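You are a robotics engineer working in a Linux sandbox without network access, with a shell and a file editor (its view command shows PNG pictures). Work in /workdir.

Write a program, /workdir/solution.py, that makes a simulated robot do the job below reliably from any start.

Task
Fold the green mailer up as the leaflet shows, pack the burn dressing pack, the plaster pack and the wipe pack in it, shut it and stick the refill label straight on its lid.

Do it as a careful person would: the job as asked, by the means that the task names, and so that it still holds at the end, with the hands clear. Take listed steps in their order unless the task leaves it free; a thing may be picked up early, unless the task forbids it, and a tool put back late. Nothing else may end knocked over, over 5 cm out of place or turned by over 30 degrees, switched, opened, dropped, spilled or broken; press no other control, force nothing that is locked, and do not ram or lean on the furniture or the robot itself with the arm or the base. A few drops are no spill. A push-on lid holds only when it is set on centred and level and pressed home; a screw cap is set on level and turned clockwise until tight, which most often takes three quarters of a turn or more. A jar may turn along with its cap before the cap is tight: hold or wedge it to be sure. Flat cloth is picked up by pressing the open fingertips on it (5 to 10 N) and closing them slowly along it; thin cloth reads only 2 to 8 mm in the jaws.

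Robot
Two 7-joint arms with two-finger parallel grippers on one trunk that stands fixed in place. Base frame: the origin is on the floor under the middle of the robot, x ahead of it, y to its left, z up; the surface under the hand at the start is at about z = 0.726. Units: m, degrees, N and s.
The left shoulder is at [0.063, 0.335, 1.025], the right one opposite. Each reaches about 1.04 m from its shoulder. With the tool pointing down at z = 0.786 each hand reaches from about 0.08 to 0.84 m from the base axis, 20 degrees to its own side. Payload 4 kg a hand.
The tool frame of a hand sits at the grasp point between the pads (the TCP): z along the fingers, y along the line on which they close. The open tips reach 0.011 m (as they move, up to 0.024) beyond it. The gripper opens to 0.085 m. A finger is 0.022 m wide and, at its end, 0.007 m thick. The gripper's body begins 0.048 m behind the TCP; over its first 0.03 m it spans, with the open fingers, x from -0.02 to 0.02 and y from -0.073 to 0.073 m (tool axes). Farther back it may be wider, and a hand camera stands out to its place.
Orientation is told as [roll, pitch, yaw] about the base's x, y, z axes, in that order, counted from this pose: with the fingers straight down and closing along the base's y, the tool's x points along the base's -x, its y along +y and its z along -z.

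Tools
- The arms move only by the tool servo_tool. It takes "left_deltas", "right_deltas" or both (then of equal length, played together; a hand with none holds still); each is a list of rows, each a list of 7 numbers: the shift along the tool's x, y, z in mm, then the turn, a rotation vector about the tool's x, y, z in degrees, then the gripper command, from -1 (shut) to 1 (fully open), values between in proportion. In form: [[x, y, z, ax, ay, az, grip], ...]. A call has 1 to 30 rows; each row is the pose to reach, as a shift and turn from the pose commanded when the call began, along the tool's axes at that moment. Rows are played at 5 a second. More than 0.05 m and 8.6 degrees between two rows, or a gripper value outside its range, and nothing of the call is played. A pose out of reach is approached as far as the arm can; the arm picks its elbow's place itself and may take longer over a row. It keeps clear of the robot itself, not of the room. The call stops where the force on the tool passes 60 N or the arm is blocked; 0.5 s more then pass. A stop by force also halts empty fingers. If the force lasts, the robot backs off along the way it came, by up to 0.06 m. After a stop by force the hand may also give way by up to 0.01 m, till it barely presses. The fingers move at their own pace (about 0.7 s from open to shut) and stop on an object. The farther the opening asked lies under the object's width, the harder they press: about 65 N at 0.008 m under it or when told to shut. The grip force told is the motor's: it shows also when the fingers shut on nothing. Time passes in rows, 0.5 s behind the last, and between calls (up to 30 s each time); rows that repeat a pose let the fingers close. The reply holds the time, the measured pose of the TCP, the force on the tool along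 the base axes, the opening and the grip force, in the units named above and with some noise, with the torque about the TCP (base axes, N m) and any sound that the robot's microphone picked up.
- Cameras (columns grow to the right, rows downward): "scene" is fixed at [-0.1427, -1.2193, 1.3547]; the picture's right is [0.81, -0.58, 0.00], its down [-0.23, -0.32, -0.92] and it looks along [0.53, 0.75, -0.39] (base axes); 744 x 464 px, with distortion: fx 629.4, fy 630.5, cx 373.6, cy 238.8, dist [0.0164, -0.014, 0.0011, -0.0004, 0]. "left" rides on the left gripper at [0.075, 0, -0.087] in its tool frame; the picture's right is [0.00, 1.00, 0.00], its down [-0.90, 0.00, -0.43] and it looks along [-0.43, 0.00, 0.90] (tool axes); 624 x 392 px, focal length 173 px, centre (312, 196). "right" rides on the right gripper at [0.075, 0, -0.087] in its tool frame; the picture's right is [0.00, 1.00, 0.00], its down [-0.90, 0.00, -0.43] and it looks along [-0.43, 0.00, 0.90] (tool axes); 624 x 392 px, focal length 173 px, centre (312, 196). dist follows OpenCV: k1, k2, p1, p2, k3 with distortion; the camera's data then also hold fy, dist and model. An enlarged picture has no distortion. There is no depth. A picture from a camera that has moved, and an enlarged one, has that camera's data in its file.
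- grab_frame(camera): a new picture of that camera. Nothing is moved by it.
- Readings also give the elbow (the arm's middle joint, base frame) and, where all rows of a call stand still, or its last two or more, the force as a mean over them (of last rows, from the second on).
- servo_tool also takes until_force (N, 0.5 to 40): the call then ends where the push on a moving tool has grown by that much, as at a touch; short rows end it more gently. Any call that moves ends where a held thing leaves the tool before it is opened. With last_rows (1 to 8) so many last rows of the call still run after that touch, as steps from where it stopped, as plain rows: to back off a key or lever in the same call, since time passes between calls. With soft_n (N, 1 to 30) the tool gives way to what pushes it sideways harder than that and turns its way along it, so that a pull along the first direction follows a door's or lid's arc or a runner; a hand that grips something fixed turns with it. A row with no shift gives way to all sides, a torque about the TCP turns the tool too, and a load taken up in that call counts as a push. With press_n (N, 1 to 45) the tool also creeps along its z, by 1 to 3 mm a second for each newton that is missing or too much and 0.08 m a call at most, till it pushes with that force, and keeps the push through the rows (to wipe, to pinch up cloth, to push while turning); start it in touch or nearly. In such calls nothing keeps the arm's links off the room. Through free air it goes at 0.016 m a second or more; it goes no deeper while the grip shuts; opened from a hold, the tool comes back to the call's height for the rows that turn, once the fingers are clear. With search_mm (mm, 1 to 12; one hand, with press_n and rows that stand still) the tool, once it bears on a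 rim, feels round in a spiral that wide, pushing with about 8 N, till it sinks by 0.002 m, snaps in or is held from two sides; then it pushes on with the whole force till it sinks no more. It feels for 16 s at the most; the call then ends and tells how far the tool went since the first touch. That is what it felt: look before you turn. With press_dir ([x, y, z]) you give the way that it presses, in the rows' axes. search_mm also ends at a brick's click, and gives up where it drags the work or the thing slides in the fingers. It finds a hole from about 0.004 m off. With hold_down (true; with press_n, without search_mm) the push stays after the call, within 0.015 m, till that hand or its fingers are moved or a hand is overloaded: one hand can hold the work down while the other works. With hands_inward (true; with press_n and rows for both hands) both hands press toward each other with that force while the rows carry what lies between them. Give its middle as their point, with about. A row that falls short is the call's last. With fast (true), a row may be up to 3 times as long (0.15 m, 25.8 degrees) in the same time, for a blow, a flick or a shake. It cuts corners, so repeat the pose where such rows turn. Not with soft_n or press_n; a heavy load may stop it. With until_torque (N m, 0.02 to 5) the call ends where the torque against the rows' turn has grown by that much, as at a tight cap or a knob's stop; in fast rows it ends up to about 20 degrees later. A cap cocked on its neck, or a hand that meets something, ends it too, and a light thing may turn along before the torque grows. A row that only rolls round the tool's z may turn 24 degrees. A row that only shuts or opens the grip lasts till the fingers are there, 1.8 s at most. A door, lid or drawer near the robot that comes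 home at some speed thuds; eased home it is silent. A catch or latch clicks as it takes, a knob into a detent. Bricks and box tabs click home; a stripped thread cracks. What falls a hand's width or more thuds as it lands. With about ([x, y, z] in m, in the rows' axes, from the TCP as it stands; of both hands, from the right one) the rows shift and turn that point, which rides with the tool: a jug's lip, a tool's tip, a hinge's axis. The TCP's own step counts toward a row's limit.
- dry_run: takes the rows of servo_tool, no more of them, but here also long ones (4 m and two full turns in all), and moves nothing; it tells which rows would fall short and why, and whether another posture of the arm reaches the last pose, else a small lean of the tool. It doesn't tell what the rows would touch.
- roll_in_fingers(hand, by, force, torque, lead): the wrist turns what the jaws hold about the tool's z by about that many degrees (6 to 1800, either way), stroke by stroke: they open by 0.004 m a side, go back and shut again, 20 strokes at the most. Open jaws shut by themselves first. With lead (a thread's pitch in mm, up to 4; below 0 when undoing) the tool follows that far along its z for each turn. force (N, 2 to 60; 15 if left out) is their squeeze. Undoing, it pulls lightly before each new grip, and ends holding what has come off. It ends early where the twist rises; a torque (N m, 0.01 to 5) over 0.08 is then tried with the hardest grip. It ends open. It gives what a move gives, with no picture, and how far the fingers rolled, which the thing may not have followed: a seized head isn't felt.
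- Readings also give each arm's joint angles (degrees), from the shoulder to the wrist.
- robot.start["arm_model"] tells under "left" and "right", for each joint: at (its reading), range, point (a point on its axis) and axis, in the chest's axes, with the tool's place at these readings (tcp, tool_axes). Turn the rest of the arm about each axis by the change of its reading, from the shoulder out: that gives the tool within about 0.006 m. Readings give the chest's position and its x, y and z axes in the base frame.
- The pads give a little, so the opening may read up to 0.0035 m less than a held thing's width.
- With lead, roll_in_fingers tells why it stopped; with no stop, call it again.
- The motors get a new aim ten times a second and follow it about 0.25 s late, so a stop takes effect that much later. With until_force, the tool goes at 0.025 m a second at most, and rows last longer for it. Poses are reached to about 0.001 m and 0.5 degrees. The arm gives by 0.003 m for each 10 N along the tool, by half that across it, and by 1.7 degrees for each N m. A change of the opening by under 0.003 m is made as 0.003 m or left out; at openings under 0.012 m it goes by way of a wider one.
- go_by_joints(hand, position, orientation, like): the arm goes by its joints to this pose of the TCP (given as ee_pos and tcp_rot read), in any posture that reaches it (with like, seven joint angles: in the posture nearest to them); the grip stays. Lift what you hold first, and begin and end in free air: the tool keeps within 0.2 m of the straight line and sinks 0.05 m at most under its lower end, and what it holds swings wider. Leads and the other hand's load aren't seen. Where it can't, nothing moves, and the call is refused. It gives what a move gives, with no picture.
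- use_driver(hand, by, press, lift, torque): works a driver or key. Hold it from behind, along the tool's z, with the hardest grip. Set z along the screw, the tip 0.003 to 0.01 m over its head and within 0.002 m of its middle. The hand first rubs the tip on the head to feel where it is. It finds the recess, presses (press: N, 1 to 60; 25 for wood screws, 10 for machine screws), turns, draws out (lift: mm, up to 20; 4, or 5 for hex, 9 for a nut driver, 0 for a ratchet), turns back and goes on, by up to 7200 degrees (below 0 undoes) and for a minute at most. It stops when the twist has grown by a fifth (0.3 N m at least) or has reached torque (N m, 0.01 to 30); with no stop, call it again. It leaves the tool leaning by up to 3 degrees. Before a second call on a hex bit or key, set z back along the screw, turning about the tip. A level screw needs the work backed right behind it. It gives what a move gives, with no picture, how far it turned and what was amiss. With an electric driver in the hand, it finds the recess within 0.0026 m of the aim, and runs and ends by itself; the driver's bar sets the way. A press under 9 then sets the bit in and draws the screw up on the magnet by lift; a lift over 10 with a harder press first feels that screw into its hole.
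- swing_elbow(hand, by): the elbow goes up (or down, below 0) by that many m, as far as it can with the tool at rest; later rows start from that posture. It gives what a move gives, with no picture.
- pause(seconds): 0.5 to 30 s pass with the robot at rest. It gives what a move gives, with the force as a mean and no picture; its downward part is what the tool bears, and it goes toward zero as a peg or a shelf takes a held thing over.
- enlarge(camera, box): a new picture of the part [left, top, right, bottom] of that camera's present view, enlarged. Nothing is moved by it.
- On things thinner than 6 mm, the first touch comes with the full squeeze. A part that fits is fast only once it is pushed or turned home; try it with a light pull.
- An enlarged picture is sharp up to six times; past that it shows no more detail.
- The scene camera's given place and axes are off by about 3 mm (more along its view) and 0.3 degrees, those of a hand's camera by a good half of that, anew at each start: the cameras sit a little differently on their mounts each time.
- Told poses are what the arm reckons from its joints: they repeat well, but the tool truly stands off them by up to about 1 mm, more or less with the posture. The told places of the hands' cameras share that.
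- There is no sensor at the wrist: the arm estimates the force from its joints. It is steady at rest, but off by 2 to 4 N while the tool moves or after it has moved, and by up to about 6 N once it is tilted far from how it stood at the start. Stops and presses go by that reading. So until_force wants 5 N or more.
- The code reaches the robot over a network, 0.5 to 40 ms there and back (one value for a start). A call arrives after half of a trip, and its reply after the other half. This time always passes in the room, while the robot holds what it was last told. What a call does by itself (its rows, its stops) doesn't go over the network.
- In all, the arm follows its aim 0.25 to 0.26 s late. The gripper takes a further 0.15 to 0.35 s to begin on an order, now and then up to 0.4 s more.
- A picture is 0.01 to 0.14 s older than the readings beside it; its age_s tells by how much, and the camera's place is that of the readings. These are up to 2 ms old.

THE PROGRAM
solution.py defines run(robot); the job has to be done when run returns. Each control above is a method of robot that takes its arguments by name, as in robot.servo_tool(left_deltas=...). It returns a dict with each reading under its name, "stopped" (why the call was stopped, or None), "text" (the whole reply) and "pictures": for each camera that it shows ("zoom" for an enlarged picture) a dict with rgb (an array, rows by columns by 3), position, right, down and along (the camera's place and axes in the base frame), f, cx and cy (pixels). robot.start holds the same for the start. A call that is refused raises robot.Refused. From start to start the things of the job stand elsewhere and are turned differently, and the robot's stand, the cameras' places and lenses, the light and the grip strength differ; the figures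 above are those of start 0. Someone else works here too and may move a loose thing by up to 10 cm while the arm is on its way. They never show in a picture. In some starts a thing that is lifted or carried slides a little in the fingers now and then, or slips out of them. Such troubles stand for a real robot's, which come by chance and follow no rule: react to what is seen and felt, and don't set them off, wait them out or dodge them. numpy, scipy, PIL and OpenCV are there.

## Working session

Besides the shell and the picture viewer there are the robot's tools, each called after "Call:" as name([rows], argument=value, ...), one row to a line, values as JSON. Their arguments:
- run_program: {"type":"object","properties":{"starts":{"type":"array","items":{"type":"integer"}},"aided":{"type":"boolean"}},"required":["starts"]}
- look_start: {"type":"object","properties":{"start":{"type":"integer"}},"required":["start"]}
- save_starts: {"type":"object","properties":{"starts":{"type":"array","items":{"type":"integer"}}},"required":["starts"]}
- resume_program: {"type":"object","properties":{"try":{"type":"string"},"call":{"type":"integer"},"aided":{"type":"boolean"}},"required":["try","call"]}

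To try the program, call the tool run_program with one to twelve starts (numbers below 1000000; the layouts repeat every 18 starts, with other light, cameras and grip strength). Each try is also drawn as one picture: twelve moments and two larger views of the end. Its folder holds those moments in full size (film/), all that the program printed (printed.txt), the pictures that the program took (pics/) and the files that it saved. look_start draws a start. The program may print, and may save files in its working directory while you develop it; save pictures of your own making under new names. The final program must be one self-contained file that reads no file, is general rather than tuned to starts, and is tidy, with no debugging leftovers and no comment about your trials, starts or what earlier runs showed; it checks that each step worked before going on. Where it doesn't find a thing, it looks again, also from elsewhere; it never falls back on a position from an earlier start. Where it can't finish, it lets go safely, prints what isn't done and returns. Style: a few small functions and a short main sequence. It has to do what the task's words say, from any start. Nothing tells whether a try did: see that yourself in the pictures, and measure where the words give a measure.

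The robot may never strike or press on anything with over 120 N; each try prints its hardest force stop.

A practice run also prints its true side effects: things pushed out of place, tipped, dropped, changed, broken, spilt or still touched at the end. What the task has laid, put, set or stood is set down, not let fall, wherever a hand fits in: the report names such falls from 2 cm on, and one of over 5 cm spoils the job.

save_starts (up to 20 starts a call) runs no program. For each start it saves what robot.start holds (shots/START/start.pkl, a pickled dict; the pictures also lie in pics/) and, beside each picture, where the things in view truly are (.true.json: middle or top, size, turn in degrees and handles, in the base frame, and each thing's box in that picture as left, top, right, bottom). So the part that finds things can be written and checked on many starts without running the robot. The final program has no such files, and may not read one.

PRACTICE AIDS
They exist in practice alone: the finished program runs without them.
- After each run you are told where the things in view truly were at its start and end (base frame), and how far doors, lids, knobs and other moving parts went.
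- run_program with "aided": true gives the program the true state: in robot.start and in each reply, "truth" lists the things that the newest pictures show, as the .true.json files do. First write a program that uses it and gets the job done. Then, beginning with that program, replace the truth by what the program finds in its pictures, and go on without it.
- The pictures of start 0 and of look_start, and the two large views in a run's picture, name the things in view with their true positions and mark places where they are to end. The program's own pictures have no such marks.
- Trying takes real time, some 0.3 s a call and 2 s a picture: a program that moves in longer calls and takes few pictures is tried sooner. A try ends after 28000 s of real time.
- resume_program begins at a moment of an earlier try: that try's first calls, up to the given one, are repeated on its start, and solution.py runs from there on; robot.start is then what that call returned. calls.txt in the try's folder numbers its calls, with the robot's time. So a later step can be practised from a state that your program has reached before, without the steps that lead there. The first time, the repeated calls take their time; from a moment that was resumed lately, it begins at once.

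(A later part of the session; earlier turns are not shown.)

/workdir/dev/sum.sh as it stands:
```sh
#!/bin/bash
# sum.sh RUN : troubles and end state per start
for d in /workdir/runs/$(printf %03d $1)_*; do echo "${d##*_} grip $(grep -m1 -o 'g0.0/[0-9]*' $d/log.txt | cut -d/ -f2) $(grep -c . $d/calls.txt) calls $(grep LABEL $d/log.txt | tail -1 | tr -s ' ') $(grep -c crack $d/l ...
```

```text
truly, parts that move: green mailer left front ear turns from 90 (shut) to 0 (open) degrees: -0 at the start, -9.2 to 172 on the way, 90 at the end; green mailer left outer wall turns from 90 (shut) to 0 (open) degrees: 0 at the start, -0.2 to 90.4 on the way, 89.6 at the end; green mailer front wall turns from 90 (shut) to 0 (open) degrees: 0 at the start, 0 to 139.4 on the way, 89.4 at the end; green mailer left wall top turns from 90 (shut) to 0 (open) degrees: 0 at the start, 0 to 98.9 on the way, 89.3 at the end; green mailer left inner wall turns from 90 (shut) to 0 (open) degrees: 0 at the start, 0 to 108.4 on the way, 90.1 at the end; green mailer left back ear turns from 90 (shut) to 0 (open) degrees: 0 at the start, -10.7 to 118.2 on the way, 89.6 at the end; green mailer back wall turns from 90 (shut) to 0 (open) degrees: -0 at the start, -0 to 146.7 on the way, 90.7 at the end; green mailer right front ear turns from 90 (shut) to 0 (open) degrees: -0 at the start, -9.2 to 172 on the way, 89.8 at the end
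Trying to lay the label on the lid: go_by_joints was refused: it found no way there; nothing moved.
Trying to press the label on: the label is not over the lid.
Trying to press the label on: the label is not over the lid.
Trying to press the label on: the label is not over the lid.

start 37: the program ran to its end; ended at 1085 s after 518 calls; force stops 0; side effects: none; picture: runs/076_start37/film.png
truly, at the start (base frame, m): green mailer middle [0.69, -0.058, 0.73], turned 60.0 degrees; burn dressing pack middle [0.617, -0.412, 0.74], turned 53.0 degrees; green mailer inside top [0.687, -0.056, 0.731], turned 60.0 degrees; plaster pack middle [0.683, -0.462, 0.74], turned 51.0 degrees; wipe pack middle [0.549, -0.362, 0.74], turned 55.0 degrees; refill label middle [0.673, 0.366, 0.803], turned -69.0 degrees; green mailer tuck flap middle [0.447, 0.084, 0.73], turned to -0.0 degrees (shut 90.0, open 0.0); green mailer lid middle [0.526, 0.038, 0.73], turned to 0.0 degrees (shut 90.0, open 0.0); refill tray middle [0.617, -0.412, 0.735], turned 53.0 degrees; green mailer left lid wing middle [0.469, -0.059, 0.73], turned to 0.0 degrees (shut 90.0, open 0.0); green mailer right lid wing middle [0.582, 0.135, 0.73], turned to 0.0 degrees (shut 90.0, open 0.0); green mailer back wall middle [0.607, -0.01, 0.73], turned to -0.0 degrees (shut 90.0, open 0.0); green mailer left inner wall middle [0.585, -0.238, 0.73], turned to 0.0 degrees (shut 90.0, open 0.0); green mailer left back ear middle [0.547, -0.116, 0.73], turned to 0.0 degrees (shut 90.0, open 0.0); green mailer left wall top middle [0.604, -0.206, 0.73], turned to 0.0 degrees (shut 90.0, open 0.0); green mailer right back ear middle [0.67, 0.095, 0.73], turned to 0.0 degrees (shut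 90.0, open 0.0)
truly, at the end (base frame, m): refill label middle [0.634, -0.058, 0.799], turned -91.0 degrees; green mailer lid middle [0.632, -0.04, 0.797], turned to 91.5 degrees (shut 90.0, open 0.0); green mailer right wall top middle [0.631, -0.135, 0.799], turned to 90.7 degrees (shut 90.0, open 0.0); green mailer left wall top middle [0.631, 0.055, 0.799], turned to 90.9 degrees (shut 90.0, open 0.0); green mailer front wall middle [0.569, -0.04, 0.764], turned to 89.4 degrees (shut 90.0, open 0.0); green mailer tuck flap middle [0.573, -0.04, 0.763], turned to 88.1 degrees (shut 90.0, open 0.0); green mailer right lid wing middle [0.632, -0.128, 0.771], turned to 89.1 degrees (shut 90.0, open 0.0); green mailer right inner wall middle [0.631, -0.132, 0.765], turned to 88.7 degrees (shut 90.0, open 0.0); green mailer back wall middle [0.692, -0.04, 0.765], turned to 90.7 degrees (shut 90.0, open 0.0); green mailer left lid wing middle [0.633, 0.047, 0.771], turned to 89.1 degrees (shut 90.0, open 0.0); green mailer right outer wall middle [0.631, -0.139, 0.765], turned to 89.6 degrees (shut 90.0, open 0.0); green mailer left inner wall middle [0.631, 0.051, 0.765], turned to 88.5 degrees (shut 90.0, open 0.0); green mailer left outer wall middle [0.631, 0.058, 0.765], turned to 89.6 degrees (shut 90.0, open 0.0); label feeder middle [0.708, 0.379, 0.766], turned -69.0 degrees; refill tray middle [0.61, -0.419, 0.735], turned 57.0 degrees; mailer leaflet middle [1.025, -0.04, 0.861], turned -95.0 degrees
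truly, parts that move: green mailer tuck flap turns from 90 (shut) to 0 (open) degrees: -0 at the start, -0 to 119 on the way, 88.1 at the end; green mailer lid turns from 90 (shut) to 0 (open) degrees: 0 at the start, -1.4 to 91.5 on the way, 91.5 at the end; green mailer left lid wing turns from 90 (shut) to 0 (open) degrees: 0 at the start, -0.3 to 89.8 on the way, 89.1 at the end; green mailer right lid wing turns from 90 (shut) to 0 (open) degrees: 0 at the start, 0 to 89.8 on the way, 89.1 at the end; green mailer back wall turns from 90 (shut) to 0 (open) degrees: -0 at the start, -0 to 145.2 on the way, 90.7 at the end; green mailer left inner wall turns from 90 (shut) to 0 (open) degrees: 0 at the start, 0 to 103.6 on the way, 88.5 at the end; green mailer left back ear turns from 90 (shut) to 0 (open) degrees: 0 at the start, -8.3 to 119.4 on the way, 89.6 at the end; green mailer left wall top turns from 90 (shut) to 0 (open) degrees: 0 at the start, 0 to 98.4 on the way, 90.9 at the end
Trying to fold the front wall: go_by_joints was refused: it found no way there; nothing moved.
Trying to roll the right wall in: go_by_joints was refused: it found no way there; nothing moved.
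Trying to fold the tuck flap: the jaws missed the card.

start 38: the program ran to its end; ended at 973 s after 446 calls; force stops 0; side effects: none; picture: runs/076_start38/film.png
truly, at the start (base frame, m): green mailer middle [0.595, -0.08, 0.726], turned -104.0 degrees; burn dressing pack middle [0.626, -0.524, 0.737], turned -140.0 degrees; green mailer inside top [0.599, -0.081, 0.728], turned -104.0 degrees; plaster pack middle [0.573, -0.46, 0.737], turned -142.0 degrees; wipe pack middle [0.681, -0.589, 0.737], turned -138.0 degrees; refill label middle [0.69, 0.258, 0.8], turned -111.0 degrees; refill tray middle [0.626, -0.524, 0.732], turned -140.0 degrees; green mailer left front ear middle [0.533, 0.062, 0.726], turned to -0.0 degrees (shut 90.0, open 0.0); green mailer left outer wall middle [0.627, 0.049, 0.726], turned to 0.0 degrees (shut 90.0, open 0.0); green mailer left wall top middle [0.637, 0.086, 0.726], turned to 0.0 degrees (shut 90.0, open 0.0); green mailer left inner wall middle [0.646, 0.122, 0.726], turned to 0.0 degrees (shut 90.0, open 0.0); green mailer front wall middle [0.502, -0.056, 0.726], turned to 0.0 degrees (shut 90.0, open 0.0); green mailer left back ear middle [0.717, 0.016, 0.726], turned to 0.0 degrees (shut 90.0, open 0.0); green mailer right inner wall middle [0.544, -0.281, 0.726], turned to 0.0 degrees (shut 90.0, open 0.0); label feeder middle [0.724, 0.245, 0.762], turned -111.0 degrees; green mailer back wall middle [0.688, -0.103, 0.726], turned to -0.0 degrees (shut 90.0, open 0.0)
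truly, at the end (base frame, m): refill label middle [0.634, -0.062, 0.795], turned -91.0 degrees; green mailer lid middle [0.629, -0.045, 0.793], turned to 91.5 degrees (shut 90.0, open 0.0); green mailer right wall top middle [0.628, -0.14, 0.796], turned to 90.3 degrees (shut 90.0, open 0.0); green mailer left wall top middle [0.629, 0.051, 0.795], turned to 94.2 degrees (shut 90.0, open 0.0); green mailer front wall middle [0.567, -0.044, 0.761], turned to 89.4 degrees (shut 90.0, open 0.0); green mailer tuck flap middle [0.57, -0.044, 0.76], turned to 88.1 degrees (shut 90.0, open 0.0); green mailer right lid wing middle [0.629, -0.132, 0.767], turned to 89.1 degrees (shut 90.0, open 0.0); green mailer back wall middle [0.69, -0.045, 0.761], turned to 90.7 degrees (shut 90.0, open 0.0); green mailer right inner wall middle [0.628, -0.136, 0.761], turned to 89.1 degrees (shut 90.0, open 0.0); green mailer left lid wing middle [0.63, 0.043, 0.767], turned to 89.1 degrees (shut 90.0, open 0.0); green mailer right outer wall middle [0.628, -0.143, 0.761], turned to 89.6 degrees (shut 90.0, open 0.0); green mailer left inner wall middle [0.629, 0.047, 0.761], turned to 85.2 degrees (shut 90.0, open 0.0); green mailer left outer wall middle [0.629, 0.054, 0.761], turned to 89.6 degrees (shut 90.0, open 0.0); label feeder middle [0.724, 0.245, 0.762], turned -111.0 degrees; mailer leaflet middle [1.028, -0.131, 0.858], turned -98.0 degrees
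truly, parts that move: green mailer left front ear turns from 90 (shut) to 0 (open) degrees: -0 at the start, -4.3 to 171.9 on the way, 89.9 at the end; green mailer left outer wall turns from 90 (shut) to 0 (open) degrees: 0 at the start, -1 to 90.4 on the way, 89.6 at the end; green mailer left wall top turns from 90 (shut) to 0 (open) degrees: 0 at the start, 0 to 98.2 on the way, 94.2 at the end; green mailer left inner wall turns from 90 (shut) to 0 (open) degrees: 0 at the start, 0 to 101.2 on the way, 85.2 at the end; green mailer front wall turns from 90 (shut) to 0 (open) degrees: 0 at the start, 0 to 136.8 on the way, 89.4 at the end; green mailer left back ear turns from 90 (shut) to 0 (open) degrees: 0 at the start, -12.3 to 120.1 on the way, 89.6 at the end; green mailer right inner wall turns from 90 (shut) to 0 (open) degrees: 0 at the start, -0.1 to 110.9 on the way, 89.1 at the end; green mailer back wall turns from 90 (shut) to 0 (open) degrees: -0 at the start, -1.8 to 147.1 on the way, 90.7 at the end
Trying to fold the tuck flap: the jaws missed the card.

start 39: the program ran to its end; ended at 1131 s after 514 calls; force stops 1, the hardest at 61 N; side effects: none; picture: runs/076_start39/film.png
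truly, at the start (base frame, m): green mailer middle [0.562, -0.014, 0.733], turned -120.0 degrees; burn dressing pack middle [0.502, -0.464, 0.743], turned -5.0 degrees; green mailer inside top [0.565, -0.016, 0.734], turned -120.0 degrees; plaster pack middle [0.494, -0.547, 0.743], turned -7.0 degrees; wipe pack middle [0.509, -0.379, 0.743], turned -3.0 degrees; refill label middle [0.587, 0.291, 0.806], turned -61.0 degrees; refill tray middle [0.502, -0.464, 0.738], turned -5.0 degrees; green mailer right front ear middle [0.419, -0.073, 0.733], turned to -0.0 degrees (shut 90.0, open 0.0); green mailer front wall middle [0.479, 0.033, 0.733], turned to 0.0 degrees (shut 90.0, open 0.0); green mailer right outer wall middle [0.495, -0.13, 0.733], turned to 0.0 degrees (shut 90.0, open 0.0); green mailer left front ear middle [0.541, 0.139, 0.733], turned to -0.0 degrees (shut 90.0, open 0.0); green mailer right wall top middle [0.477, -0.162, 0.733], turned to 0.0 degrees (shut 90.0, open 0.0); green mailer right inner wall middle [0.458, -0.195, 0.733], turned to 0.0 degrees (shut 90.0, open 0.0); green mailer left outer wall middle [0.628, 0.101, 0.733], turned to 0.0 degrees (shut 90.0, open 0.0); green mailer right back ear middle [0.583, -0.168, 0.733], turned to 0.0 degrees (shut 90.0, open 0.0); green mailer back wall middle [0.645, -0.062, 0.733], turned to -0.0 degrees (shut 90.0, open 0.0)
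truly, at the end (base frame, m): green mailer middle [0.592, -0.041, 0.733], turned -87.0 degrees; burn dressing pack middle [0.581, -0.043, 0.742], turned 6.0 degrees; plaster pack middle [0.58, -0.043, 0.758], turned 6.0 degrees; wipe pack middle [0.579, -0.042, 0.774], turned 6.0 degrees; refill label middle [0.587, 0.291, 0.806], turned -61.0 degrees; green mailer tuck flap middle [0.581, -0.041, 0.902], turned to 90.4 degrees (shut 90.0, open 0.0); green mailer lid middle [0.632, -0.039, 0.858], turned to 22.1 degrees (shut 90.0, open 0.0); green mailer left lid wing middle [0.609, 0.064, 0.851], turned to 49.5 degrees (shut 90.0, open 0.0); green mailer right lid wing middle [0.618, -0.143, 0.851], turned to 49.1 degrees (shut 90.0, open 0.0); green mailer left wall top middle [0.588, 0.054, 0.802], turned to 94.4 degrees (shut 90.0, open 0.0); green mailer right wall top middle [0.596, -0.136, 0.802], turned to 94.1 degrees (shut 90.0, open 0.0); green mailer front wall middle [0.53, -0.043, 0.767], turned to 90.0 degrees (shut 90.0, open 0.0); green mailer left front ear middle [0.554, 0.053, 0.766], turned to 89.6 degrees (shut 90.0, open 0.0); green mailer left inner wall middle [0.588, 0.051, 0.768], turned to 85.0 degrees (shut 90.0, open 0.0); green mailer right inner wall middle [0.596, -0.132, 0.768], turned to 85.3 degrees (shut 90.0, open 0.0); green mailer left outer wall middle [0.587, 0.058, 0.768], turned to 89.6 degrees (shut 90.0, open 0.0)
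truly, parts that move: green mailer right front ear turns from 90 (shut) to 0 (open) degrees: -0 at the start, -6.1 to 172 on the way, 89.6 at the end; green mailer front wall turns from 90 (shut) to 0 (open) degrees: 0 at the start, 0 to 137.9 on the way, 90 at the end; green mailer right outer wall turns from 90 (shut) to 0 (open) degrees: 0 at the start, -0.3 to 90.6 on the way, 89.6 at the end; green mailer left front ear turns from 90 (shut) to 0 (open) degrees: -0 at the start, -6.1 to 171.5 on the way, 89.6 at the end; green mailer right wall top turns from 90 (shut) to 0 (open) degrees: 0 at the start, 0 to 99 on the way, 94.1 at the end; green mailer right inner wall turns from 90 (shut) to 0 (open) degrees: 0 at the start, 0 to 103.3 on the way, 85.3 at the end; green mailer left outer wall turns from 90 (shut) to 0 (open) degrees: 0 at the start, -0.6 to 90.4 on the way, 89.6 at the end; green mailer right back ear turns from 90 (shut) to 0 (open) degrees: 0 at the start, -34.1 to 118.7 on the way, 89.6 at the end
Trying to shut the lid: a move stopped: stopped in row 9 (right hand): the force on the tool passed its limit 
Trying to shut the lid: the fingers touched nothing.
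Trying to shut the lid: the fingers touched nothing.
Trying to shut the lid: the fingers touched nothing.
Trying to shut the lid: the fingers touched nothing.
Stopped, as a step keeps failing. Not done: shut the lid, lay the label on the lid, press the label on

start 40: the program ran to its end; ended at 944 s after 422 calls; force stops 0; side effects: none; picture: runs/076_start40/film.png
truly, at the start (base frame, m): green mailer middle [0.589, -0.164, 0.727], turned -32.0 degrees; burn dressing pack middle [0.578, -0.557, 0.738], turned -73.0 degrees; green mailer inside top [0.591, -0.161, 0.729], turned -32.0 degrees; plaster pack middle [0.498, -0.581, 0.738], turned -75.0 degrees; wipe pack middle [0.659, -0.531, 0.738], turned -71.0 degrees; refill label middle [0.577, 0.225, 0.801], turned -115.0 degrees; refill tray middle [0.578, -0.557, 0.733], turned -73.0 degrees; green mailer left inner wall middle [0.412, -0.054, 0.727], turned to -0.0 degrees (shut 90.0, open 0.0); green mailer left wall top middle [0.444, -0.074, 0.727], turned to -0.0 degrees (shut 90.0, open 0.0); green mailer right front ear middle [0.643, -0.31, 0.727], turned to -0.0 degrees (shut 90.0, open 0.0); green mailer front wall middle [0.538, -0.246, 0.727], turned to 0.0 degrees (shut 90.0, open 0.0); green mailer left outer wall middle [0.476, -0.094, 0.727], turned to -0.0 degrees (shut 90.0, open 0.0); green mailer left back ear middle [0.535, -0.019, 0.727], turned to 0.0 degrees (shut 90.0, open 0.0); green mailer left front ear middle [0.435, -0.18, 0.727], turned to -0.0 degrees (shut 90.0, open 0.0); green mailer left lid wing middle [0.594, 0.057, 0.727], turned to 0.0 degrees (shut 90.0, open 0.0); green mailer right outer wall middle [0.702, -0.235, 0.727], turned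 to 0.0 degrees (shut 90.0, open 0.0)
truly, at the end (base frame, m): refill label middle [0.633, -0.061, 0.796], turned -91.0 degrees; green mailer lid middle [0.629, -0.044, 0.794], turned to 91.5 degrees (shut 90.0, open 0.0); green mailer right wall top middle [0.627, -0.139, 0.796], turned to 91.3 degrees (shut 90.0, open 0.0); green mailer left wall top middle [0.629, 0.051, 0.796], turned to 90.2 degrees (shut 90.0, open 0.0); green mailer front wall middle [0.566, -0.044, 0.762], turned to 89.4 degrees (shut 90.0, open 0.0); green mailer tuck flap middle [0.569, -0.044, 0.761], turned to 88.1 degrees (shut 90.0, open 0.0); green mailer right lid wing middle [0.629, -0.132, 0.768], turned to 89.1 degrees (shut 90.0, open 0.0); green mailer back wall middle [0.689, -0.045, 0.762], turned to 90.7 degrees (shut 90.0, open 0.0); green mailer right inner wall middle [0.627, -0.136, 0.762], turned to 88.1 degrees (shut 90.0, open 0.0); green mailer left lid wing middle [0.63, 0.043, 0.768], turned to 89.1 degrees (shut 90.0, open 0.0); green mailer right outer wall middle [0.627, -0.143, 0.762], turned to 89.6 degrees (shut 90.0, open 0.0); green mailer left inner wall middle [0.629, 0.047, 0.762], turned to 89.2 degrees (shut 90.0, open 0.0); green mailer left outer wall middle [0.629, 0.054, 0.762], turned to 89.6 degrees (shut 90.0, open 0.0); label feeder middle [0.61, 0.21, 0.763], turned -115.0 degrees; mailer leaflet middle [1.007, -0.176, 0.858], turned -94.0 degrees
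truly, parts that move: green mailer left inner wall turns from 90 (shut) to 0 (open) degrees: -0 at the start, -0 to 103.1 on the way, 89.2 at the end; green mailer left wall top turns from 90 (shut) to 0 (open) degrees: -0 at the start, -0 to 98.6 on the way, 90.2 at the end; green mailer right front ear turns from 90 (shut) to 0 (open) degrees: -0 at the start, -16.9 to 172 on the way, 89.6 at the end; green mailer front wall turns from 90 (shut) to 0 (open) degrees: 0 at the start, 0 to 142.5 on the way, 89.4 at the end; green mailer left outer wall turns from 90 (shut) to 0 (open) degrees: -0 at the start, -0.6 to 90.4 on the way, 89.6 at the end; green mailer left back ear turns from 90 (shut) to 0 (open) degrees: 0 at the start, -15.4 to 120.5 on the way, 89.6 at the end; green mailer left front ear turns from 90 (shut) to 0 (open) degrees: -0 at the start, -16.9 to 172 on the way, 89.6 at the end; green mailer left lid wing turns from 90 (shut) to 0 (open) degrees: 0 at the start, 0 to 89.5 on the way, 89.1 at the end

start 41: the program ran to its end; ended at 1026 s after 470 calls; force stops 0; side effects: none; picture: runs/076_start41/film.png
truly, at the start (base frame, m): green mailer middle [0.598, 0.013, 0.727], turned -53.0 degrees; burn dressing pack middle [0.643, -0.429, 0.737], turned 110.0 degrees; green mailer inside top [0.601, 0.015, 0.728], turned -53.0 degrees; plaster pack middle [0.721, -0.401, 0.737], turned 108.0 degrees; wipe pack middle [0.563, -0.458, 0.737], turned 112.0 degrees; refill label middle [0.471, 0.314, 0.8], turned -77.0 degrees; green mailer left front ear middle [0.449, 0.054, 0.727], turned to -0.0 degrees (shut 90.0, open 0.0); green mailer left outer wall middle [0.518, 0.119, 0.727], turned to 0.0 degrees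 (shut 90.0, open 0.0); green mailer left wall top middle [0.496, 0.15, 0.727], turned to 0.0 degrees (shut 90.0, open 0.0); green mailer front wall middle [0.521, -0.045, 0.727], turned to 0.0 degrees (shut 90.0, open 0.0); green mailer left inner wall middle [0.473, 0.179, 0.727], turned to 0.0 degrees (shut 90.0, open 0.0); green mailer left back ear middle [0.6, 0.168, 0.727], turned to 0.0 degrees (shut 90.0, open 0.0); green mailer back wall middle [0.675, 0.07, 0.727], turned to -0.0 degrees (shut 90.0, open 0.0); green mailer right front ear middle [0.595, -0.142, 0.727], turned to -0.0 degrees (shut 90.0, open 0.0); label feeder middle [0.507, 0.322, 0.763], turned -77.0 degrees; green mailer right outer wall middle [0.678, -0.094, 0.727], turned to 0.0 degrees (shut 90.0, open 0.0)
truly, at the end (base frame, m): refill label middle [0.631, -0.062, 0.795], turned -91.0 degrees; green mailer lid middle [0.629, -0.045, 0.793], turned to 91.5 degrees (shut 90.0, open 0.0); green mailer right wall top middle [0.629, -0.14, 0.796], turned to 88.6 degrees (shut 90.0, open 0.0); green mailer left wall top middle [0.628, 0.05, 0.796], turned to 88.3 degrees (shut 90.0, open 0.0); green mailer front wall middle [0.566, -0.045, 0.761], turned to 89.4 degrees (shut 90.0, open 0.0); green mailer tuck flap middle [0.57, -0.045, 0.76], turned to 88.1 degrees (shut 90.0, open 0.0); green mailer right lid wing middle [0.63, -0.132, 0.768], turned to 89.1 degrees (shut 90.0, open 0.0); green mailer back wall middle [0.689, -0.045, 0.761], turned to 90.7 degrees (shut 90.0, open 0.0); green mailer right inner wall middle [0.629, -0.136, 0.762], turned to 90.9 degrees (shut 90.0, open 0.0); green mailer left lid wing middle [0.629, 0.042, 0.768], turned to 89.1 degrees (shut 90.0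, open 0.0); green mailer right outer wall middle [0.629, -0.144, 0.761], turned to 89.6 degrees (shut 90.0, open 0.0); green mailer left inner wall middle [0.628, 0.046, 0.762], turned to 91.1 degrees (shut 90.0, open 0.0); green mailer left outer wall middle [0.628, 0.054, 0.761], turned to 89.6 degrees (shut 90.0, open 0.0); label feeder middle [0.507, 0.322, 0.763], turned -77.0 degrees; mailer leaflet middle [1.007, 0.035, 0.858], turned -85.0 degrees; refill tray middle [0.643, -0.429, 0.732], turned 110.0 degrees
truly, parts that move: green mailer left front ear turns from 90 (shut) to 0 (open) degrees: -0 at the start, -10.1 to 172 on the way, 89.8 at the end; green mailer left outer wall turns from 90 (shut) to 0 (open) degrees: 0 at the start, -0.7 to 90.4 on the way, 89.6 at the end; green mailer left wall top turns from 90 (shut) to 0 (open) degrees: 0 at the start, 0 to 98.3 on the way, 88.3 at the end; green mailer front wall turns from 90 (shut) to 0 (open) degrees: 0 at the start, 0 to 139.9 on the way, 89.4 at the end; green mailer left inner wall turns from 90 (shut) to 0 (open) degrees: 0 at the start, 0 to 109.9 on the way, 91.1 at the end; green mailer left back ear turns from 90 (shut) to 0 (open) degrees: 0 at the start, -14.1 to 120.3 on the way, 89.6 at the end; green mailer back wall turns from 90 (shut) to 0 (open) degrees: -0 at the start, -0.1 to 148.3 on the way, 90.7 at the end; green mailer right front ear turns from 90 (shut) to 0 (open) degrees: -0 at the start, -10.1 to 170.8 on the way, 89.7 at the end
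Trying to pack the wipe pack: the hold slipped.

start 43: the program ran to its end; ended at 63 s after 54 calls; force stops 0; side effects: none; picture: runs/076_start43/film.png
truly, at the start (base frame, m): green mailer middle [0.558, 0.082, 0.723], turned -71.0 degrees; burn dressing pack middle [0.772, -0.388, 0.734], turned 172.0 degrees; green mailer inside top [0.562, 0.083, 0.725], turned -71.0 degrees; plaster pack middle [0.783, -0.306, 0.734], turned 170.0 degrees; wipe pack middle [0.761, -0.473, 0.734], turned 174.0 degrees; refill label middle [0.602, 0.397, 0.797], turned -109.0 degrees; green mailer left outer wall middle [0.516, 0.208, 0.723], turned to 0.0 degrees (shut 90.0, open 0.0); green mailer left wall top middle [0.504, 0.244, 0.723], turned to 0.0 degrees (shut 90.0, open 0.0); green mailer left front ear middle [0.429, 0.168, 0.723], turned to -0.0 degrees (shut 90.0, open 0.0); green mailer left inner wall middle [0.492, 0.279, 0.723], turned to 0.0 degrees (shut 90.0, open 0.0); green mailer left back ear middle [0.609, 0.228, 0.723], turned to 0.0 degrees (shut 90.0, open 0.0); green mailer front wall middle [0.468, 0.051, 0.723], turned to 0.0 degrees (shut 90.0, open 0.0); green mailer back wall middle [0.649, 0.113, 0.723], turned to -0.0 degrees (shut 90.0, open 0.0); label feeder middle [0.637, 0.384, 0.759], turned -109.0 degrees; green mailer left lid wing middle [0.703, 0.25, 0.723], turned to 0.0 degrees (shut 90.0, open 0.0); green mailer lid middle [0.739, 0.143, 0.723], turned to -0.0 degrees (shut 90.0, open 0.0)
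truly, at the end (base frame, m): green mailer middle [0.558, 0.082, 0.723], turned -71.0 degrees; burn dressing pack middle [0.772, -0.388, 0.734], turned 172.0 degrees; green mailer inside top [0.562, 0.083, 0.725], turned -71.0 degrees; plaster pack middle [0.783, -0.306, 0.734], turned 170.0 degrees; wipe pack middle [0.761, -0.473, 0.734], turned 174.0 degrees; refill label middle [0.602, 0.397, 0.797], turned -109.0 degrees; label feeder middle [0.637, 0.384, 0.759], turned -109.0 degrees; green mailer front wall middle [0.468, 0.051, 0.723], turned to 0.0 degrees (shut 90.0, open 0.0); green mailer left front ear middle [0.429, 0.168, 0.723], turned to -0.0 degrees (shut 90.0, open 0.0); green mailer left outer wall middle [0.516, 0.208, 0.723], turned to 0.0 degrees (shut 90.0, open 0.0); green mailer left wall top middle [0.504, 0.244, 0.723], turned to 0.0 degrees (shut 90.0, open 0.0); green mailer back wall middle [0.649, 0.113, 0.723], turned to -0.0 degrees (shut 90.0, open 0.0); green mailer left lid wing middle [0.703, 0.25, 0.723], turned to 0.0 degrees (shut 90.0, open 0.0); green mailer left back ear middle [0.609, 0.228, 0.723], turned to 0.0 degrees (shut 90.0, open 0.0); green mailer right front ear middle [0.508, -0.064, 0.723], turned to -0.0 degrees (shut 90.0, open 0.0); green mailer left inner wall middle [0.492, 0.279, 0.723], turned to 0.0 degrees (shut 90.0, open 0.0)
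truly, parts that move: green mailer left outer wall turns from 90 (shut) to 0 (open) degrees: 0 at the start, 0 to 0 on the way, 0 at the end; green mailer left wall top turns from 90 (shut) to 0 (open) degrees: 0 at the start, 0 to 0 on the way, 0 at the end; green mailer left front ear turns from 90 (shut) to 0 (open) degrees: -0 at the start, -0 to -0 on the way, -0 at the end; green mailer left inner wall turns from 90 (shut) to 0 (open) degrees: 0 at the start, 0 to 0 on the way, 0 at the end; green mailer left back ear turns from 90 (shut) to 0 (open) degrees: 0 at the start, 0 to 0 on the way, 0 at the end; green mailer front wall turns from 90 (shut) to 0 (open) degrees: 0 at the start, 0 to 0 on the way, 0 at the end; green mailer back wall turns from 90 (shut) to 0 (open) degrees: -0 at the start, -0 to -0 on the way, -0 at the end; green mailer left lid wing turns from 90 (shut) to 0 (open) degrees: 0 at the start, 0 to 0 on the way, 0 at the end
Trying to fold the front wall: the mailer is not to be seen.
Trying to fold the front wall: go_by_joints was refused: it found no way there; nothing moved.
Trying to fold the front wall: go_by_joints was refused: it found no way there; nothing moved.
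Trying to fold the front wall: go_by_joints was refused: it found no way there; nothing moved.
Trying to fold the front wall: go_by_joints was refused: it found no way there; nothing moved.
Stopped, as a step keeps failing. Not done: fold the front wall, fold the back wall, fold the right ears in, raise the right wall, roll the right wall in,

start 48: the program ran to its end; ended at 791 s after 392 calls; force stops 0; side effects: none; picture: runs/076_start48/film.png
truly, at the start (base frame, m): green mailer middle [0.617, 0.078, 0.726], turned -88.0 degrees; burn dressing pack middle [0.692, -0.373, 0.737], turned 144.0 degrees; green mailer inside top [0.621, 0.078, 0.728], turned -88.0 degrees; plaster pack middle [0.741, -0.306, 0.737], turned 142.0 degrees; wipe pack middle [0.642, -0.442, 0.737], turned 146.0 degrees; refill label middle [0.638, 0.397, 0.8], turned -102.0 degrees; green mailer left front ear middle [0.519, 0.198, 0.726], turned to -0.0 degrees (shut 90.0, open 0.0); green mailer front wall middle [0.522, 0.075, 0.726], turned to 0.0 degrees (shut 90.0, open 0.0); green mailer left outer wall middle [0.613, 0.211, 0.726], turned to 0.0 degrees (shut 90.0, open 0.0); green mailer left wall top middle [0.612, 0.249, 0.726], turned to 0.0 degrees (shut 90.0, open 0.0); green mailer left inner wall middle [0.611, 0.286, 0.726], turned to 0.0 degrees (shut 90.0, open 0.0); green mailer left back ear middle [0.708, 0.204, 0.726], turned to 0.0 degrees (shut 90.0, open 0.0); green mailer right front ear middle [0.527, -0.047, 0.726], turned to -0.0 degrees (shut 90.0, open 0.0); green mailer right inner wall middle [0.624, -0.13, 0.726], turned to 0.0 degrees (shut 90.0, open 0.0); green mailer back wall middle [0.713, 0.081, 0.726],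 turned to -0.0 degrees (shut 90.0, open 0.0); green mailer right wall top middle [0.623, -0.092, 0.726], turned to 0.0 degrees (shut 90.0, open 0.0)
truly, at the end (base frame, m): green mailer middle [0.627, -0.044, 0.726], turned -90.0 degrees; burn dressing pack middle [0.629, -0.046, 0.736], turned -180.0 degrees; green mailer inside top [0.631, -0.044, 0.728], turned -90.0 degrees; plaster pack middle [0.628, -0.047, 0.752], turned -180.0 degrees; wipe pack middle [0.642, -0.442, 0.737], turned 146.0 degrees; refill label middle [0.638, 0.397, 0.8], turned -102.0 degrees; green mailer left lid wing middle [0.69, 0.069, 0.856], turned to 1.2 degrees (shut 90.0, open 0.0); green mailer tuck flap middle [0.693, -0.044, 0.946], turned to 0.1 degrees (shut 90.0, open 0.0); refill tray middle [0.692, -0.373, 0.732], turned 144.0 degrees; green mailer right lid wing middle [0.69, -0.156, 0.856], turned to 1.1 degrees (shut 90.0, open 0.0); green mailer left wall top middle [0.627, 0.052, 0.795], turned to 91.4 degrees (shut 90.0, open 0.0); green mailer lid middle [0.691, -0.044, 0.855], turned to -0.9 degrees (shut 90.0, open 0.0); green mailer right wall top middle [0.627, -0.139, 0.795], turned to 91.4 degrees (shut 90.0, open 0.0); green mailer left outer wall middle [0.627, 0.055, 0.761], turned to 89.6 degrees (shut 90.0, open 0.0); green mailer left inner wall middle [0.627, 0.048, 0.761], turned to 88.0 degrees (shut 90.0, open 0.0); green mailer left back ear middle [0.661, 0.051, 0.76], turned to 89.9 degrees (shut 90.0, open 0.0)
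truly, parts that move: green mailer left front ear turns from 90 (shut) to 0 (open) degrees: -0 at the start, -6.3 to 172 on the way, 90 at the end; green mailer front wall turns from 90 (shut) to 0 (open) degrees: 0 at the start, 0 to 138 on the way, 90 at the end; green mailer left outer wall turns from 90 (shut) to 0 (open) degrees: 0 at the start, -0.3 to 90.4 on the way, 89.6 at the end; green mailer left wall top turns from 90 (shut) to 0 (open) degrees: 0 at the start, 0 to 99.2 on the way, 91.4 at the end; green mailer left inner wall turns from 90 (shut) to 0 (open) degrees: 0 at the start, -0.1 to 99.3 on the way, 88 at the end; green mailer left back ear turns from 90 (shut) to 0 (open) degrees: 0 at the start, -14.4 to 123.4 on the way, 89.9 at the end; green mailer right front ear turns from 90 (shut) to 0 (open) degrees: -0 at the start, -6.3 to 170.6 on the way, 89.7 at the end; green mailer right inner wall turns from 90 (shut) to 0 (open) degrees: 0 at the start, -0.2 to 100.4 on the way, 88 at the end
Trying to fold the back wall: the jaws missed the card.
Trying to pack the wipe pack: the pack is no longer there.
Trying to pack the wipe pack: the pack is no longer there.
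Trying to pack the wipe pack: the pack is no longer there.
Trying to pack the wipe pack: the pack is no longer there.
Trying to pack the wipe pack: the pack is no longer there.
Stopped, as a step keeps failing. Not done: pack the wipe pack, fold the lid's wings, fold the tuck flap, shut the lid, lay the label on the lid, press th

start 50: the program ran to its end; ended at 1001 s after 482 calls; force stops 0; side effects: none; picture: runs/076_start50/film.png
truly, at the start (base frame, m): green mailer middle [0.652, 0.229, 0.726], turned 149.0 degrees; burn dressing pack middle [0.695, -0.226, 0.737], turned -80.0 degrees; green mailer inside top [0.65, 0.226, 0.728], turned 149.0 degrees; plaster pack middle [0.613, -0.241, 0.737], turned -82.0 degrees; wipe pack middle [0.779, -0.212, 0.737], turned -78.0 degrees; refill label middle [0.598, 0.521, 0.8], turned -70.0 degrees; green mailer right wall top middle [0.506, 0.317, 0.726], turned to 0.0 degrees (shut 90.0, open 0.0); green mailer right outer wall middle [0.538, 0.298, 0.726], turned to 0.0 degrees (shut 90.0, open 0.0); green mailer right inner wall middle [0.474, 0.337, 0.726], turned to 0.0 degrees (shut 90.0, open 0.0); green mailer right front ear middle [0.596, 0.373, 0.726], turned to -0.0 degrees (shut 90.0, open 0.0); green mailer right back ear middle [0.498, 0.211, 0.726], turned to 0.0 degrees (shut 90.0, open 0.0); label feeder middle [0.633, 0.534, 0.762], turned -70.0 degrees; green mailer front wall middle [0.702, 0.311, 0.726], turned to 0.0 degrees (shut 90.0, open 0.0); green mailer back wall middle [0.603, 0.147, 0.726], turned to -0.0 degrees (shut 90.0, open 0.0); green mailer right lid wing middle [0.457, 0.124, 0.726], turned to 0.0 degrees (shut 90.0, open 0.0); green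 mailer lid middle [0.554, 0.066, 0.726], turned to 0.0 degrees (shut 90.0, open 0.0)
truly, at the end (base frame, m): refill label middle [0.631, 0.014, 0.795], turned -93.0 degrees; green mailer lid middle [0.627, 0.032, 0.793], turned to 91.5 degrees (shut 90.0, open 0.0); green mailer right wall top middle [0.627, -0.064, 0.795], turned to 94.2 degrees (shut 90.0, open 0.0); green mailer left wall top middle [0.626, 0.127, 0.795], turned to 92.3 degrees (shut 90.0, open 0.0); green mailer front wall middle [0.565, 0.031, 0.761], turned to 89.4 degrees (shut 90.0, open 0.0); green mailer tuck flap middle [0.568, 0.031, 0.76], turned to 88.1 degrees (shut 90.0, open 0.0); green mailer right lid wing middle [0.628, -0.056, 0.767], turned to 88.2 degrees (shut 90.0, open 0.0); green mailer back wall middle [0.688, 0.032, 0.761], turned to 90.7 degrees (shut 90.0, open 0.0); green mailer left lid wing middle [0.628, 0.119, 0.767], turned to 89.1 degrees (shut 90.0, open 0.0); green mailer right inner wall middle [0.627, -0.06, 0.761], turned to 86.1 degrees (shut 90.0, open 0.0); green mailer right outer wall middle [0.627, -0.067, 0.761], turned to 89.7 degrees (shut 90.0, open 0.0); green mailer left inner wall middle [0.626, 0.123, 0.761], turned to 87.1 degrees (shut 90.0, open 0.0); green mailer left outer wall middle [0.626, 0.13, 0.761], turned to 89.6 degrees (shut 90.0, open 0.0); refill tray middle [0.699, -0.232, 0.732], turned -80.0 degrees; label feeder middle [0.633, 0.534, 0.762], turned -70.0 degrees; mailer leaflet middle [0.996, 0.185, 0.858], turned -83.0 degrees
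truly, parts that move: green mailer right wall top turns from 90 (shut) to 0 (open) degrees: 0 at the start, 0 to 99.2 on the way, 94.2 at the end; green mailer right outer wall turns from 90 (shut) to 0 (open) degrees: 0 at the start, -0.8 to 90.5 on the way, 89.7 at the end; green mailer right inner wall turns from 90 (shut) to 0 (open) degrees: 0 at the start, 0 to 99.8 on the way, 86.1 at the end; green mailer right front ear turns from 90 (shut) to 0 (open) degrees: -0 at the start, -17.8 to 171.2 on the way, 89.8 at the end; green mailer right back ear turns from 90 (shut) to 0 (open) degrees: 0 at the start, -39 to 118 on the way, 89.6 at the end; green mailer front wall turns from 90 (shut) to 0 (open) degrees: 0 at the start, -0.1 to 142.8 on the way, 89.4 at the end; green mailer back wall turns from 90 (shut) to 0 (open) degrees: -0 at the start, -0 to 149.2 on the way, 90.7 at the end; green mailer right lid wing turns from 90 (shut) to 0 (open) degrees: 0 at the start, -0.1 to 90.5 on the way, 88.2 at the end

start 49: the program ran to its end; ended at 851 s after 404 calls; force stops 0; side effects: refill lid is still touched; refill flap is still touched; picture: runs/076_start49/film.png
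truly, at the start (base frame, m): green mailer middle [0.588, 0.103, 0.733], turned -81.0 degrees; burn dressing pack middle [0.665, -0.332, 0.744], turned -10.0 degrees; green mailer inside top [0.592, 0.104, 0.735], turned -81.0 degrees; plaster pack middle [0.651, -0.414, 0.744], turned -12.0 degrees; wipe pack middle [0.68, -0.248, 0.744], turned -8.0 degrees; refill label middle [0.463, 0.404, 0.807], turned -78.0 degrees; green mailer left front ear middle [0.474, 0.208, 0.733], turned to -0.0 degrees (shut 90.0, open 0.0); green mailer front wall middle [0.493, 0.087, 0.733], turned to 0.0 degrees (shut 90.0, open 0.0); refill tray middle [0.665, -0.332, 0.739], turned -10.0 degrees; green mailer left outer wall middle [0.566, 0.234, 0.733], turned to 0.0 degrees (shut 90.0, open 0.0); green mailer left wall top middle [0.56, 0.271, 0.733], turned to 0.0 degrees (shut 90.0, open 0.0); green mailer right inner wall middle [0.622, -0.102, 0.733], turned to 0.0 degrees (shut 90.0, open 0.0); green mailer left inner wall middle [0.554, 0.308, 0.733], turned to 0.0 degrees (shut 90.0, open 0.0); green mailer right front ear middle [0.514, -0.033, 0.733], turned to -0.0 degrees (shut 90.0, open 0.0); label feeder middle [0.499, 0.411, 0.769], turned -78.0 degrees; green mailer right wall top middle [0.615, -0.066, 0.733], turned to 0.0 degrees (shut 90.0, open 0.0)
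truly, at the end (base frame, m): green mailer middle [0.56, -0.26, 0.93], turned 0.0 degrees; burn dressing pack middle [0.553, -0.257, 0.938], turned 89.0 degrees; green mailer inside top [0.56, -0.256, 0.932], turned 0.0 degrees; plaster pack middle [0.547, -0.259, 0.953], turned 89.0 degrees; wipe pack middle [0.497, -0.255, 0.923], turned 90.0 degrees; refill label middle [0.463, 0.404, 0.807], turned -78.0 degrees; green mailer lid middle [0.526, -0.208, 1.054], turned to 9.9 degrees (shut 90.0, open 0.0); green mailer tuck flap middle [0.519, -0.216, 1.081], turned to 172.0 degrees (shut 90.0, open 0.0); green mailer left lid wing middle [0.427, -0.226, 1.024], turned to 48.9 degrees (shut 90.0, open 0.0); green mailer back wall middle [0.551, -0.198, 0.964], turned to 89.4 degrees (shut 90.0, open 0.0); green mailer right lid wing middle [0.627, -0.227, 1.079], turned to 49.3 degrees (shut 90.0, open 0.0); green mailer left wall top middle [0.45, -0.26, 0.972], turned to 94.6 degrees (shut 90.0, open 0.0); green mailer right wall top middle [0.634, -0.26, 1.022], turned to 94.2 degrees (shut 90.0, open 0.0); green mailer left inner wall middle [0.463, -0.26, 0.94], turned to 84.8 degrees (shut 90.0, open 0.0); green mailer right inner wall middle [0.639, -0.26, 0.988], turned to 85.2 degrees (shut 90.0, open 0.0); green mailer left outer wall middle [0.456, -0.26, 0.938], turned to 89.6 degrees (shut 90.0, open 0.0)
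truly, parts that move: green mailer left front ear turns from 90 (shut) to 0 (open) degrees: -0 at the start, -3.6 to 172 on the way, 89.5 at the end; green mailer front wall turns from 90 (shut) to 0 (open) degrees: 0 at the start, 0 to 136.4 on the way, 89.9 at the end; green mailer left outer wall turns from 90 (shut) to 0 (open) degrees: 0 at the start, -0.8 to 90.4 on the way, 89.6 at the end; green mailer left wall top turns from 90 (shut) to 0 (open) degrees: 0 at the start, 0 to 99.3 on the way, 94.6 at the end; green mailer right inner wall turns from 90 (shut) to 0 (open) degrees: 0 at the start, 0 to 104.3 on the way, 85.2 at the end; green mailer left inner wall turns from 90 (shut) to 0 (open) degrees: 0 at the start, -0.2 to 99.2 on the way, 84.8 at the end; green mailer right front ear turns from 90 (shut) to 0 (open) degrees: -0 at the start, -3.6 to 170.8 on the way, 89.5 at the end; green mailer right wall top turns from 90 (shut) to 0 (open) degrees: 0 at the start, 0 to 99 on the way, 94.2 at the end
Trying to fold the tuck flap: the jaws missed the card.
Trying to shut the lid: the lid is not shut.
Trying to shut the lid: go_by_joints was refused: it found no way there; nothing moved.
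Trying to shut the lid: go_by_joints was refused: it found no way there; nothing moved.
Trying to shut the lid: go_by_joints was refused: it found no way there; nothing moved.
Trying to shut the lid: go_by_joints was refused: it found no way there; nothing moved.
Stopped, as a step keeps failing. Not done: shut the lid, lay the label on the lid, press the label on
```

```bash
cd /workdir; dev/sum.sh 76; grep -h HEIGHT runs/076*/log.txt | cut -c1-12 | tr '\n' ' '
```

```text
start18 grip 50 454 calls  LABEL [ 4.5 -1.8 0. ] 2.8 
     348 fold the tuck flap: the jaws missed the card.
start24 grip 28 418 calls  LABEL [-1.1 1.4 0. ] -0.2 
start35 grip 17 521 calls  LABEL [-2.6 5.3 0. ] -0.5 
     400 lay the label on the lid: go_by_joints was refused: it found no way there; nothing moved.
     444 press the label on: the label is not over the lid.
     468 press the label on: the label is not over the lid.
     492 press the label on: the label is not over the lid.
start37 grip 20 516 calls  LABEL [-0.1 0.1 0. ] -1.5 
     25 fold the front wall: go_by_joints was refused: it found no way there; nothing moved.
     173 roll the right wall in: go_by_joints was refused: it found no way there; nothing moved.
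     418 fold the tuck flap: the jaws missed the card.
start38 grip 69 446 calls  LABEL [3.7 3.3 0. ] 0.4 
     342 fold the tuck flap: the jaws missed the card.
start39 grip 44 514 calls  
     364 shut the lid: a move stopped: stopped in row 9 (right hand): the force on the tool passed its limit at 61 N (t
     403 shut the lid: the fingers touched nothing.
     439 shut the lid: the fingers touched nothing.
     475 shut the lid: the fingers touched nothing.
     511 shut the lid: the fingers touched nothing.
     514 s a step keeps failing. Not done: shut the lid, lay the label on the lid, press the label on
start40 grip 64 422 calls  LABEL [2.7 1.6 0. ] -0.2 
start41 grip 19 470 calls  LABEL [0.1 5.4 0. ] 0.9 
     312 pack the wipe pack: the hold slipped.
start43 grip 50 50 calls  
     28 fold the front wall: the mailer is not to be seen.
     51 fold the front wall: go_by_joints was refused: it found no way there; nothing moved.
     52 fold the front wall: go_by_joints was refused: it found no way there; nothing moved.
     53 fold the front wall: go_by_joints was refused: it found no way there; nothing moved.
     54 fold the front wall: go_by_joints was refused: it found no way there; nothing moved.
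     54 s a step keeps failing. Not done: fold the front wall, fold the back wall, fold the right ears in, raise the r
start48 grip 28 392 calls  
     49 fold the back wall: the jaws missed the card.
     312 pack the wipe pack: the pack is no longer there.
     331 pack the wipe pack: the pack is no longer there.
     350 pack the wipe pack: the pack is no longer there.
     369 pack the wipe pack: the pack is no longer there.
     388 pack the wipe pack: the pack is no longer there.
     392 s a step keeps failing. Not done: pack the wipe pack, fold the lid's wings, fold the tuck flap, shut the lid, 
start49 grip 40 400 calls  
     340 fold the tuck flap: the jaws missed the card.
     384 shut the lid: the lid is not shut.
     401 shut the lid: go_by_joints was refused: it found no way there; nothing moved.
     402 shut the lid: go_by_joints was refused: it found no way there; nothing moved.
     403 shut the lid: go_by_joints was refused: it found no way there; nothing moved.
     404 shut the lid: go_by_joints was refused: it found no way there; nothing moved.
     404 s a step keeps failing. Not done: shut the lid, lay the label on the lid, press the label on
start50 grip 50 482 calls  LABEL [-0.4 2.1 0. ] -1.9 
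HEIGHT 66.71 HEIGHT 67.80 HEIGHT 67.97 HEIGHT 67.47 HEIGHT 67.41 HEIGHT 67.62 HEIGHT 67.68 HEIGHT 113.9 HEIGHT 67.28 
```

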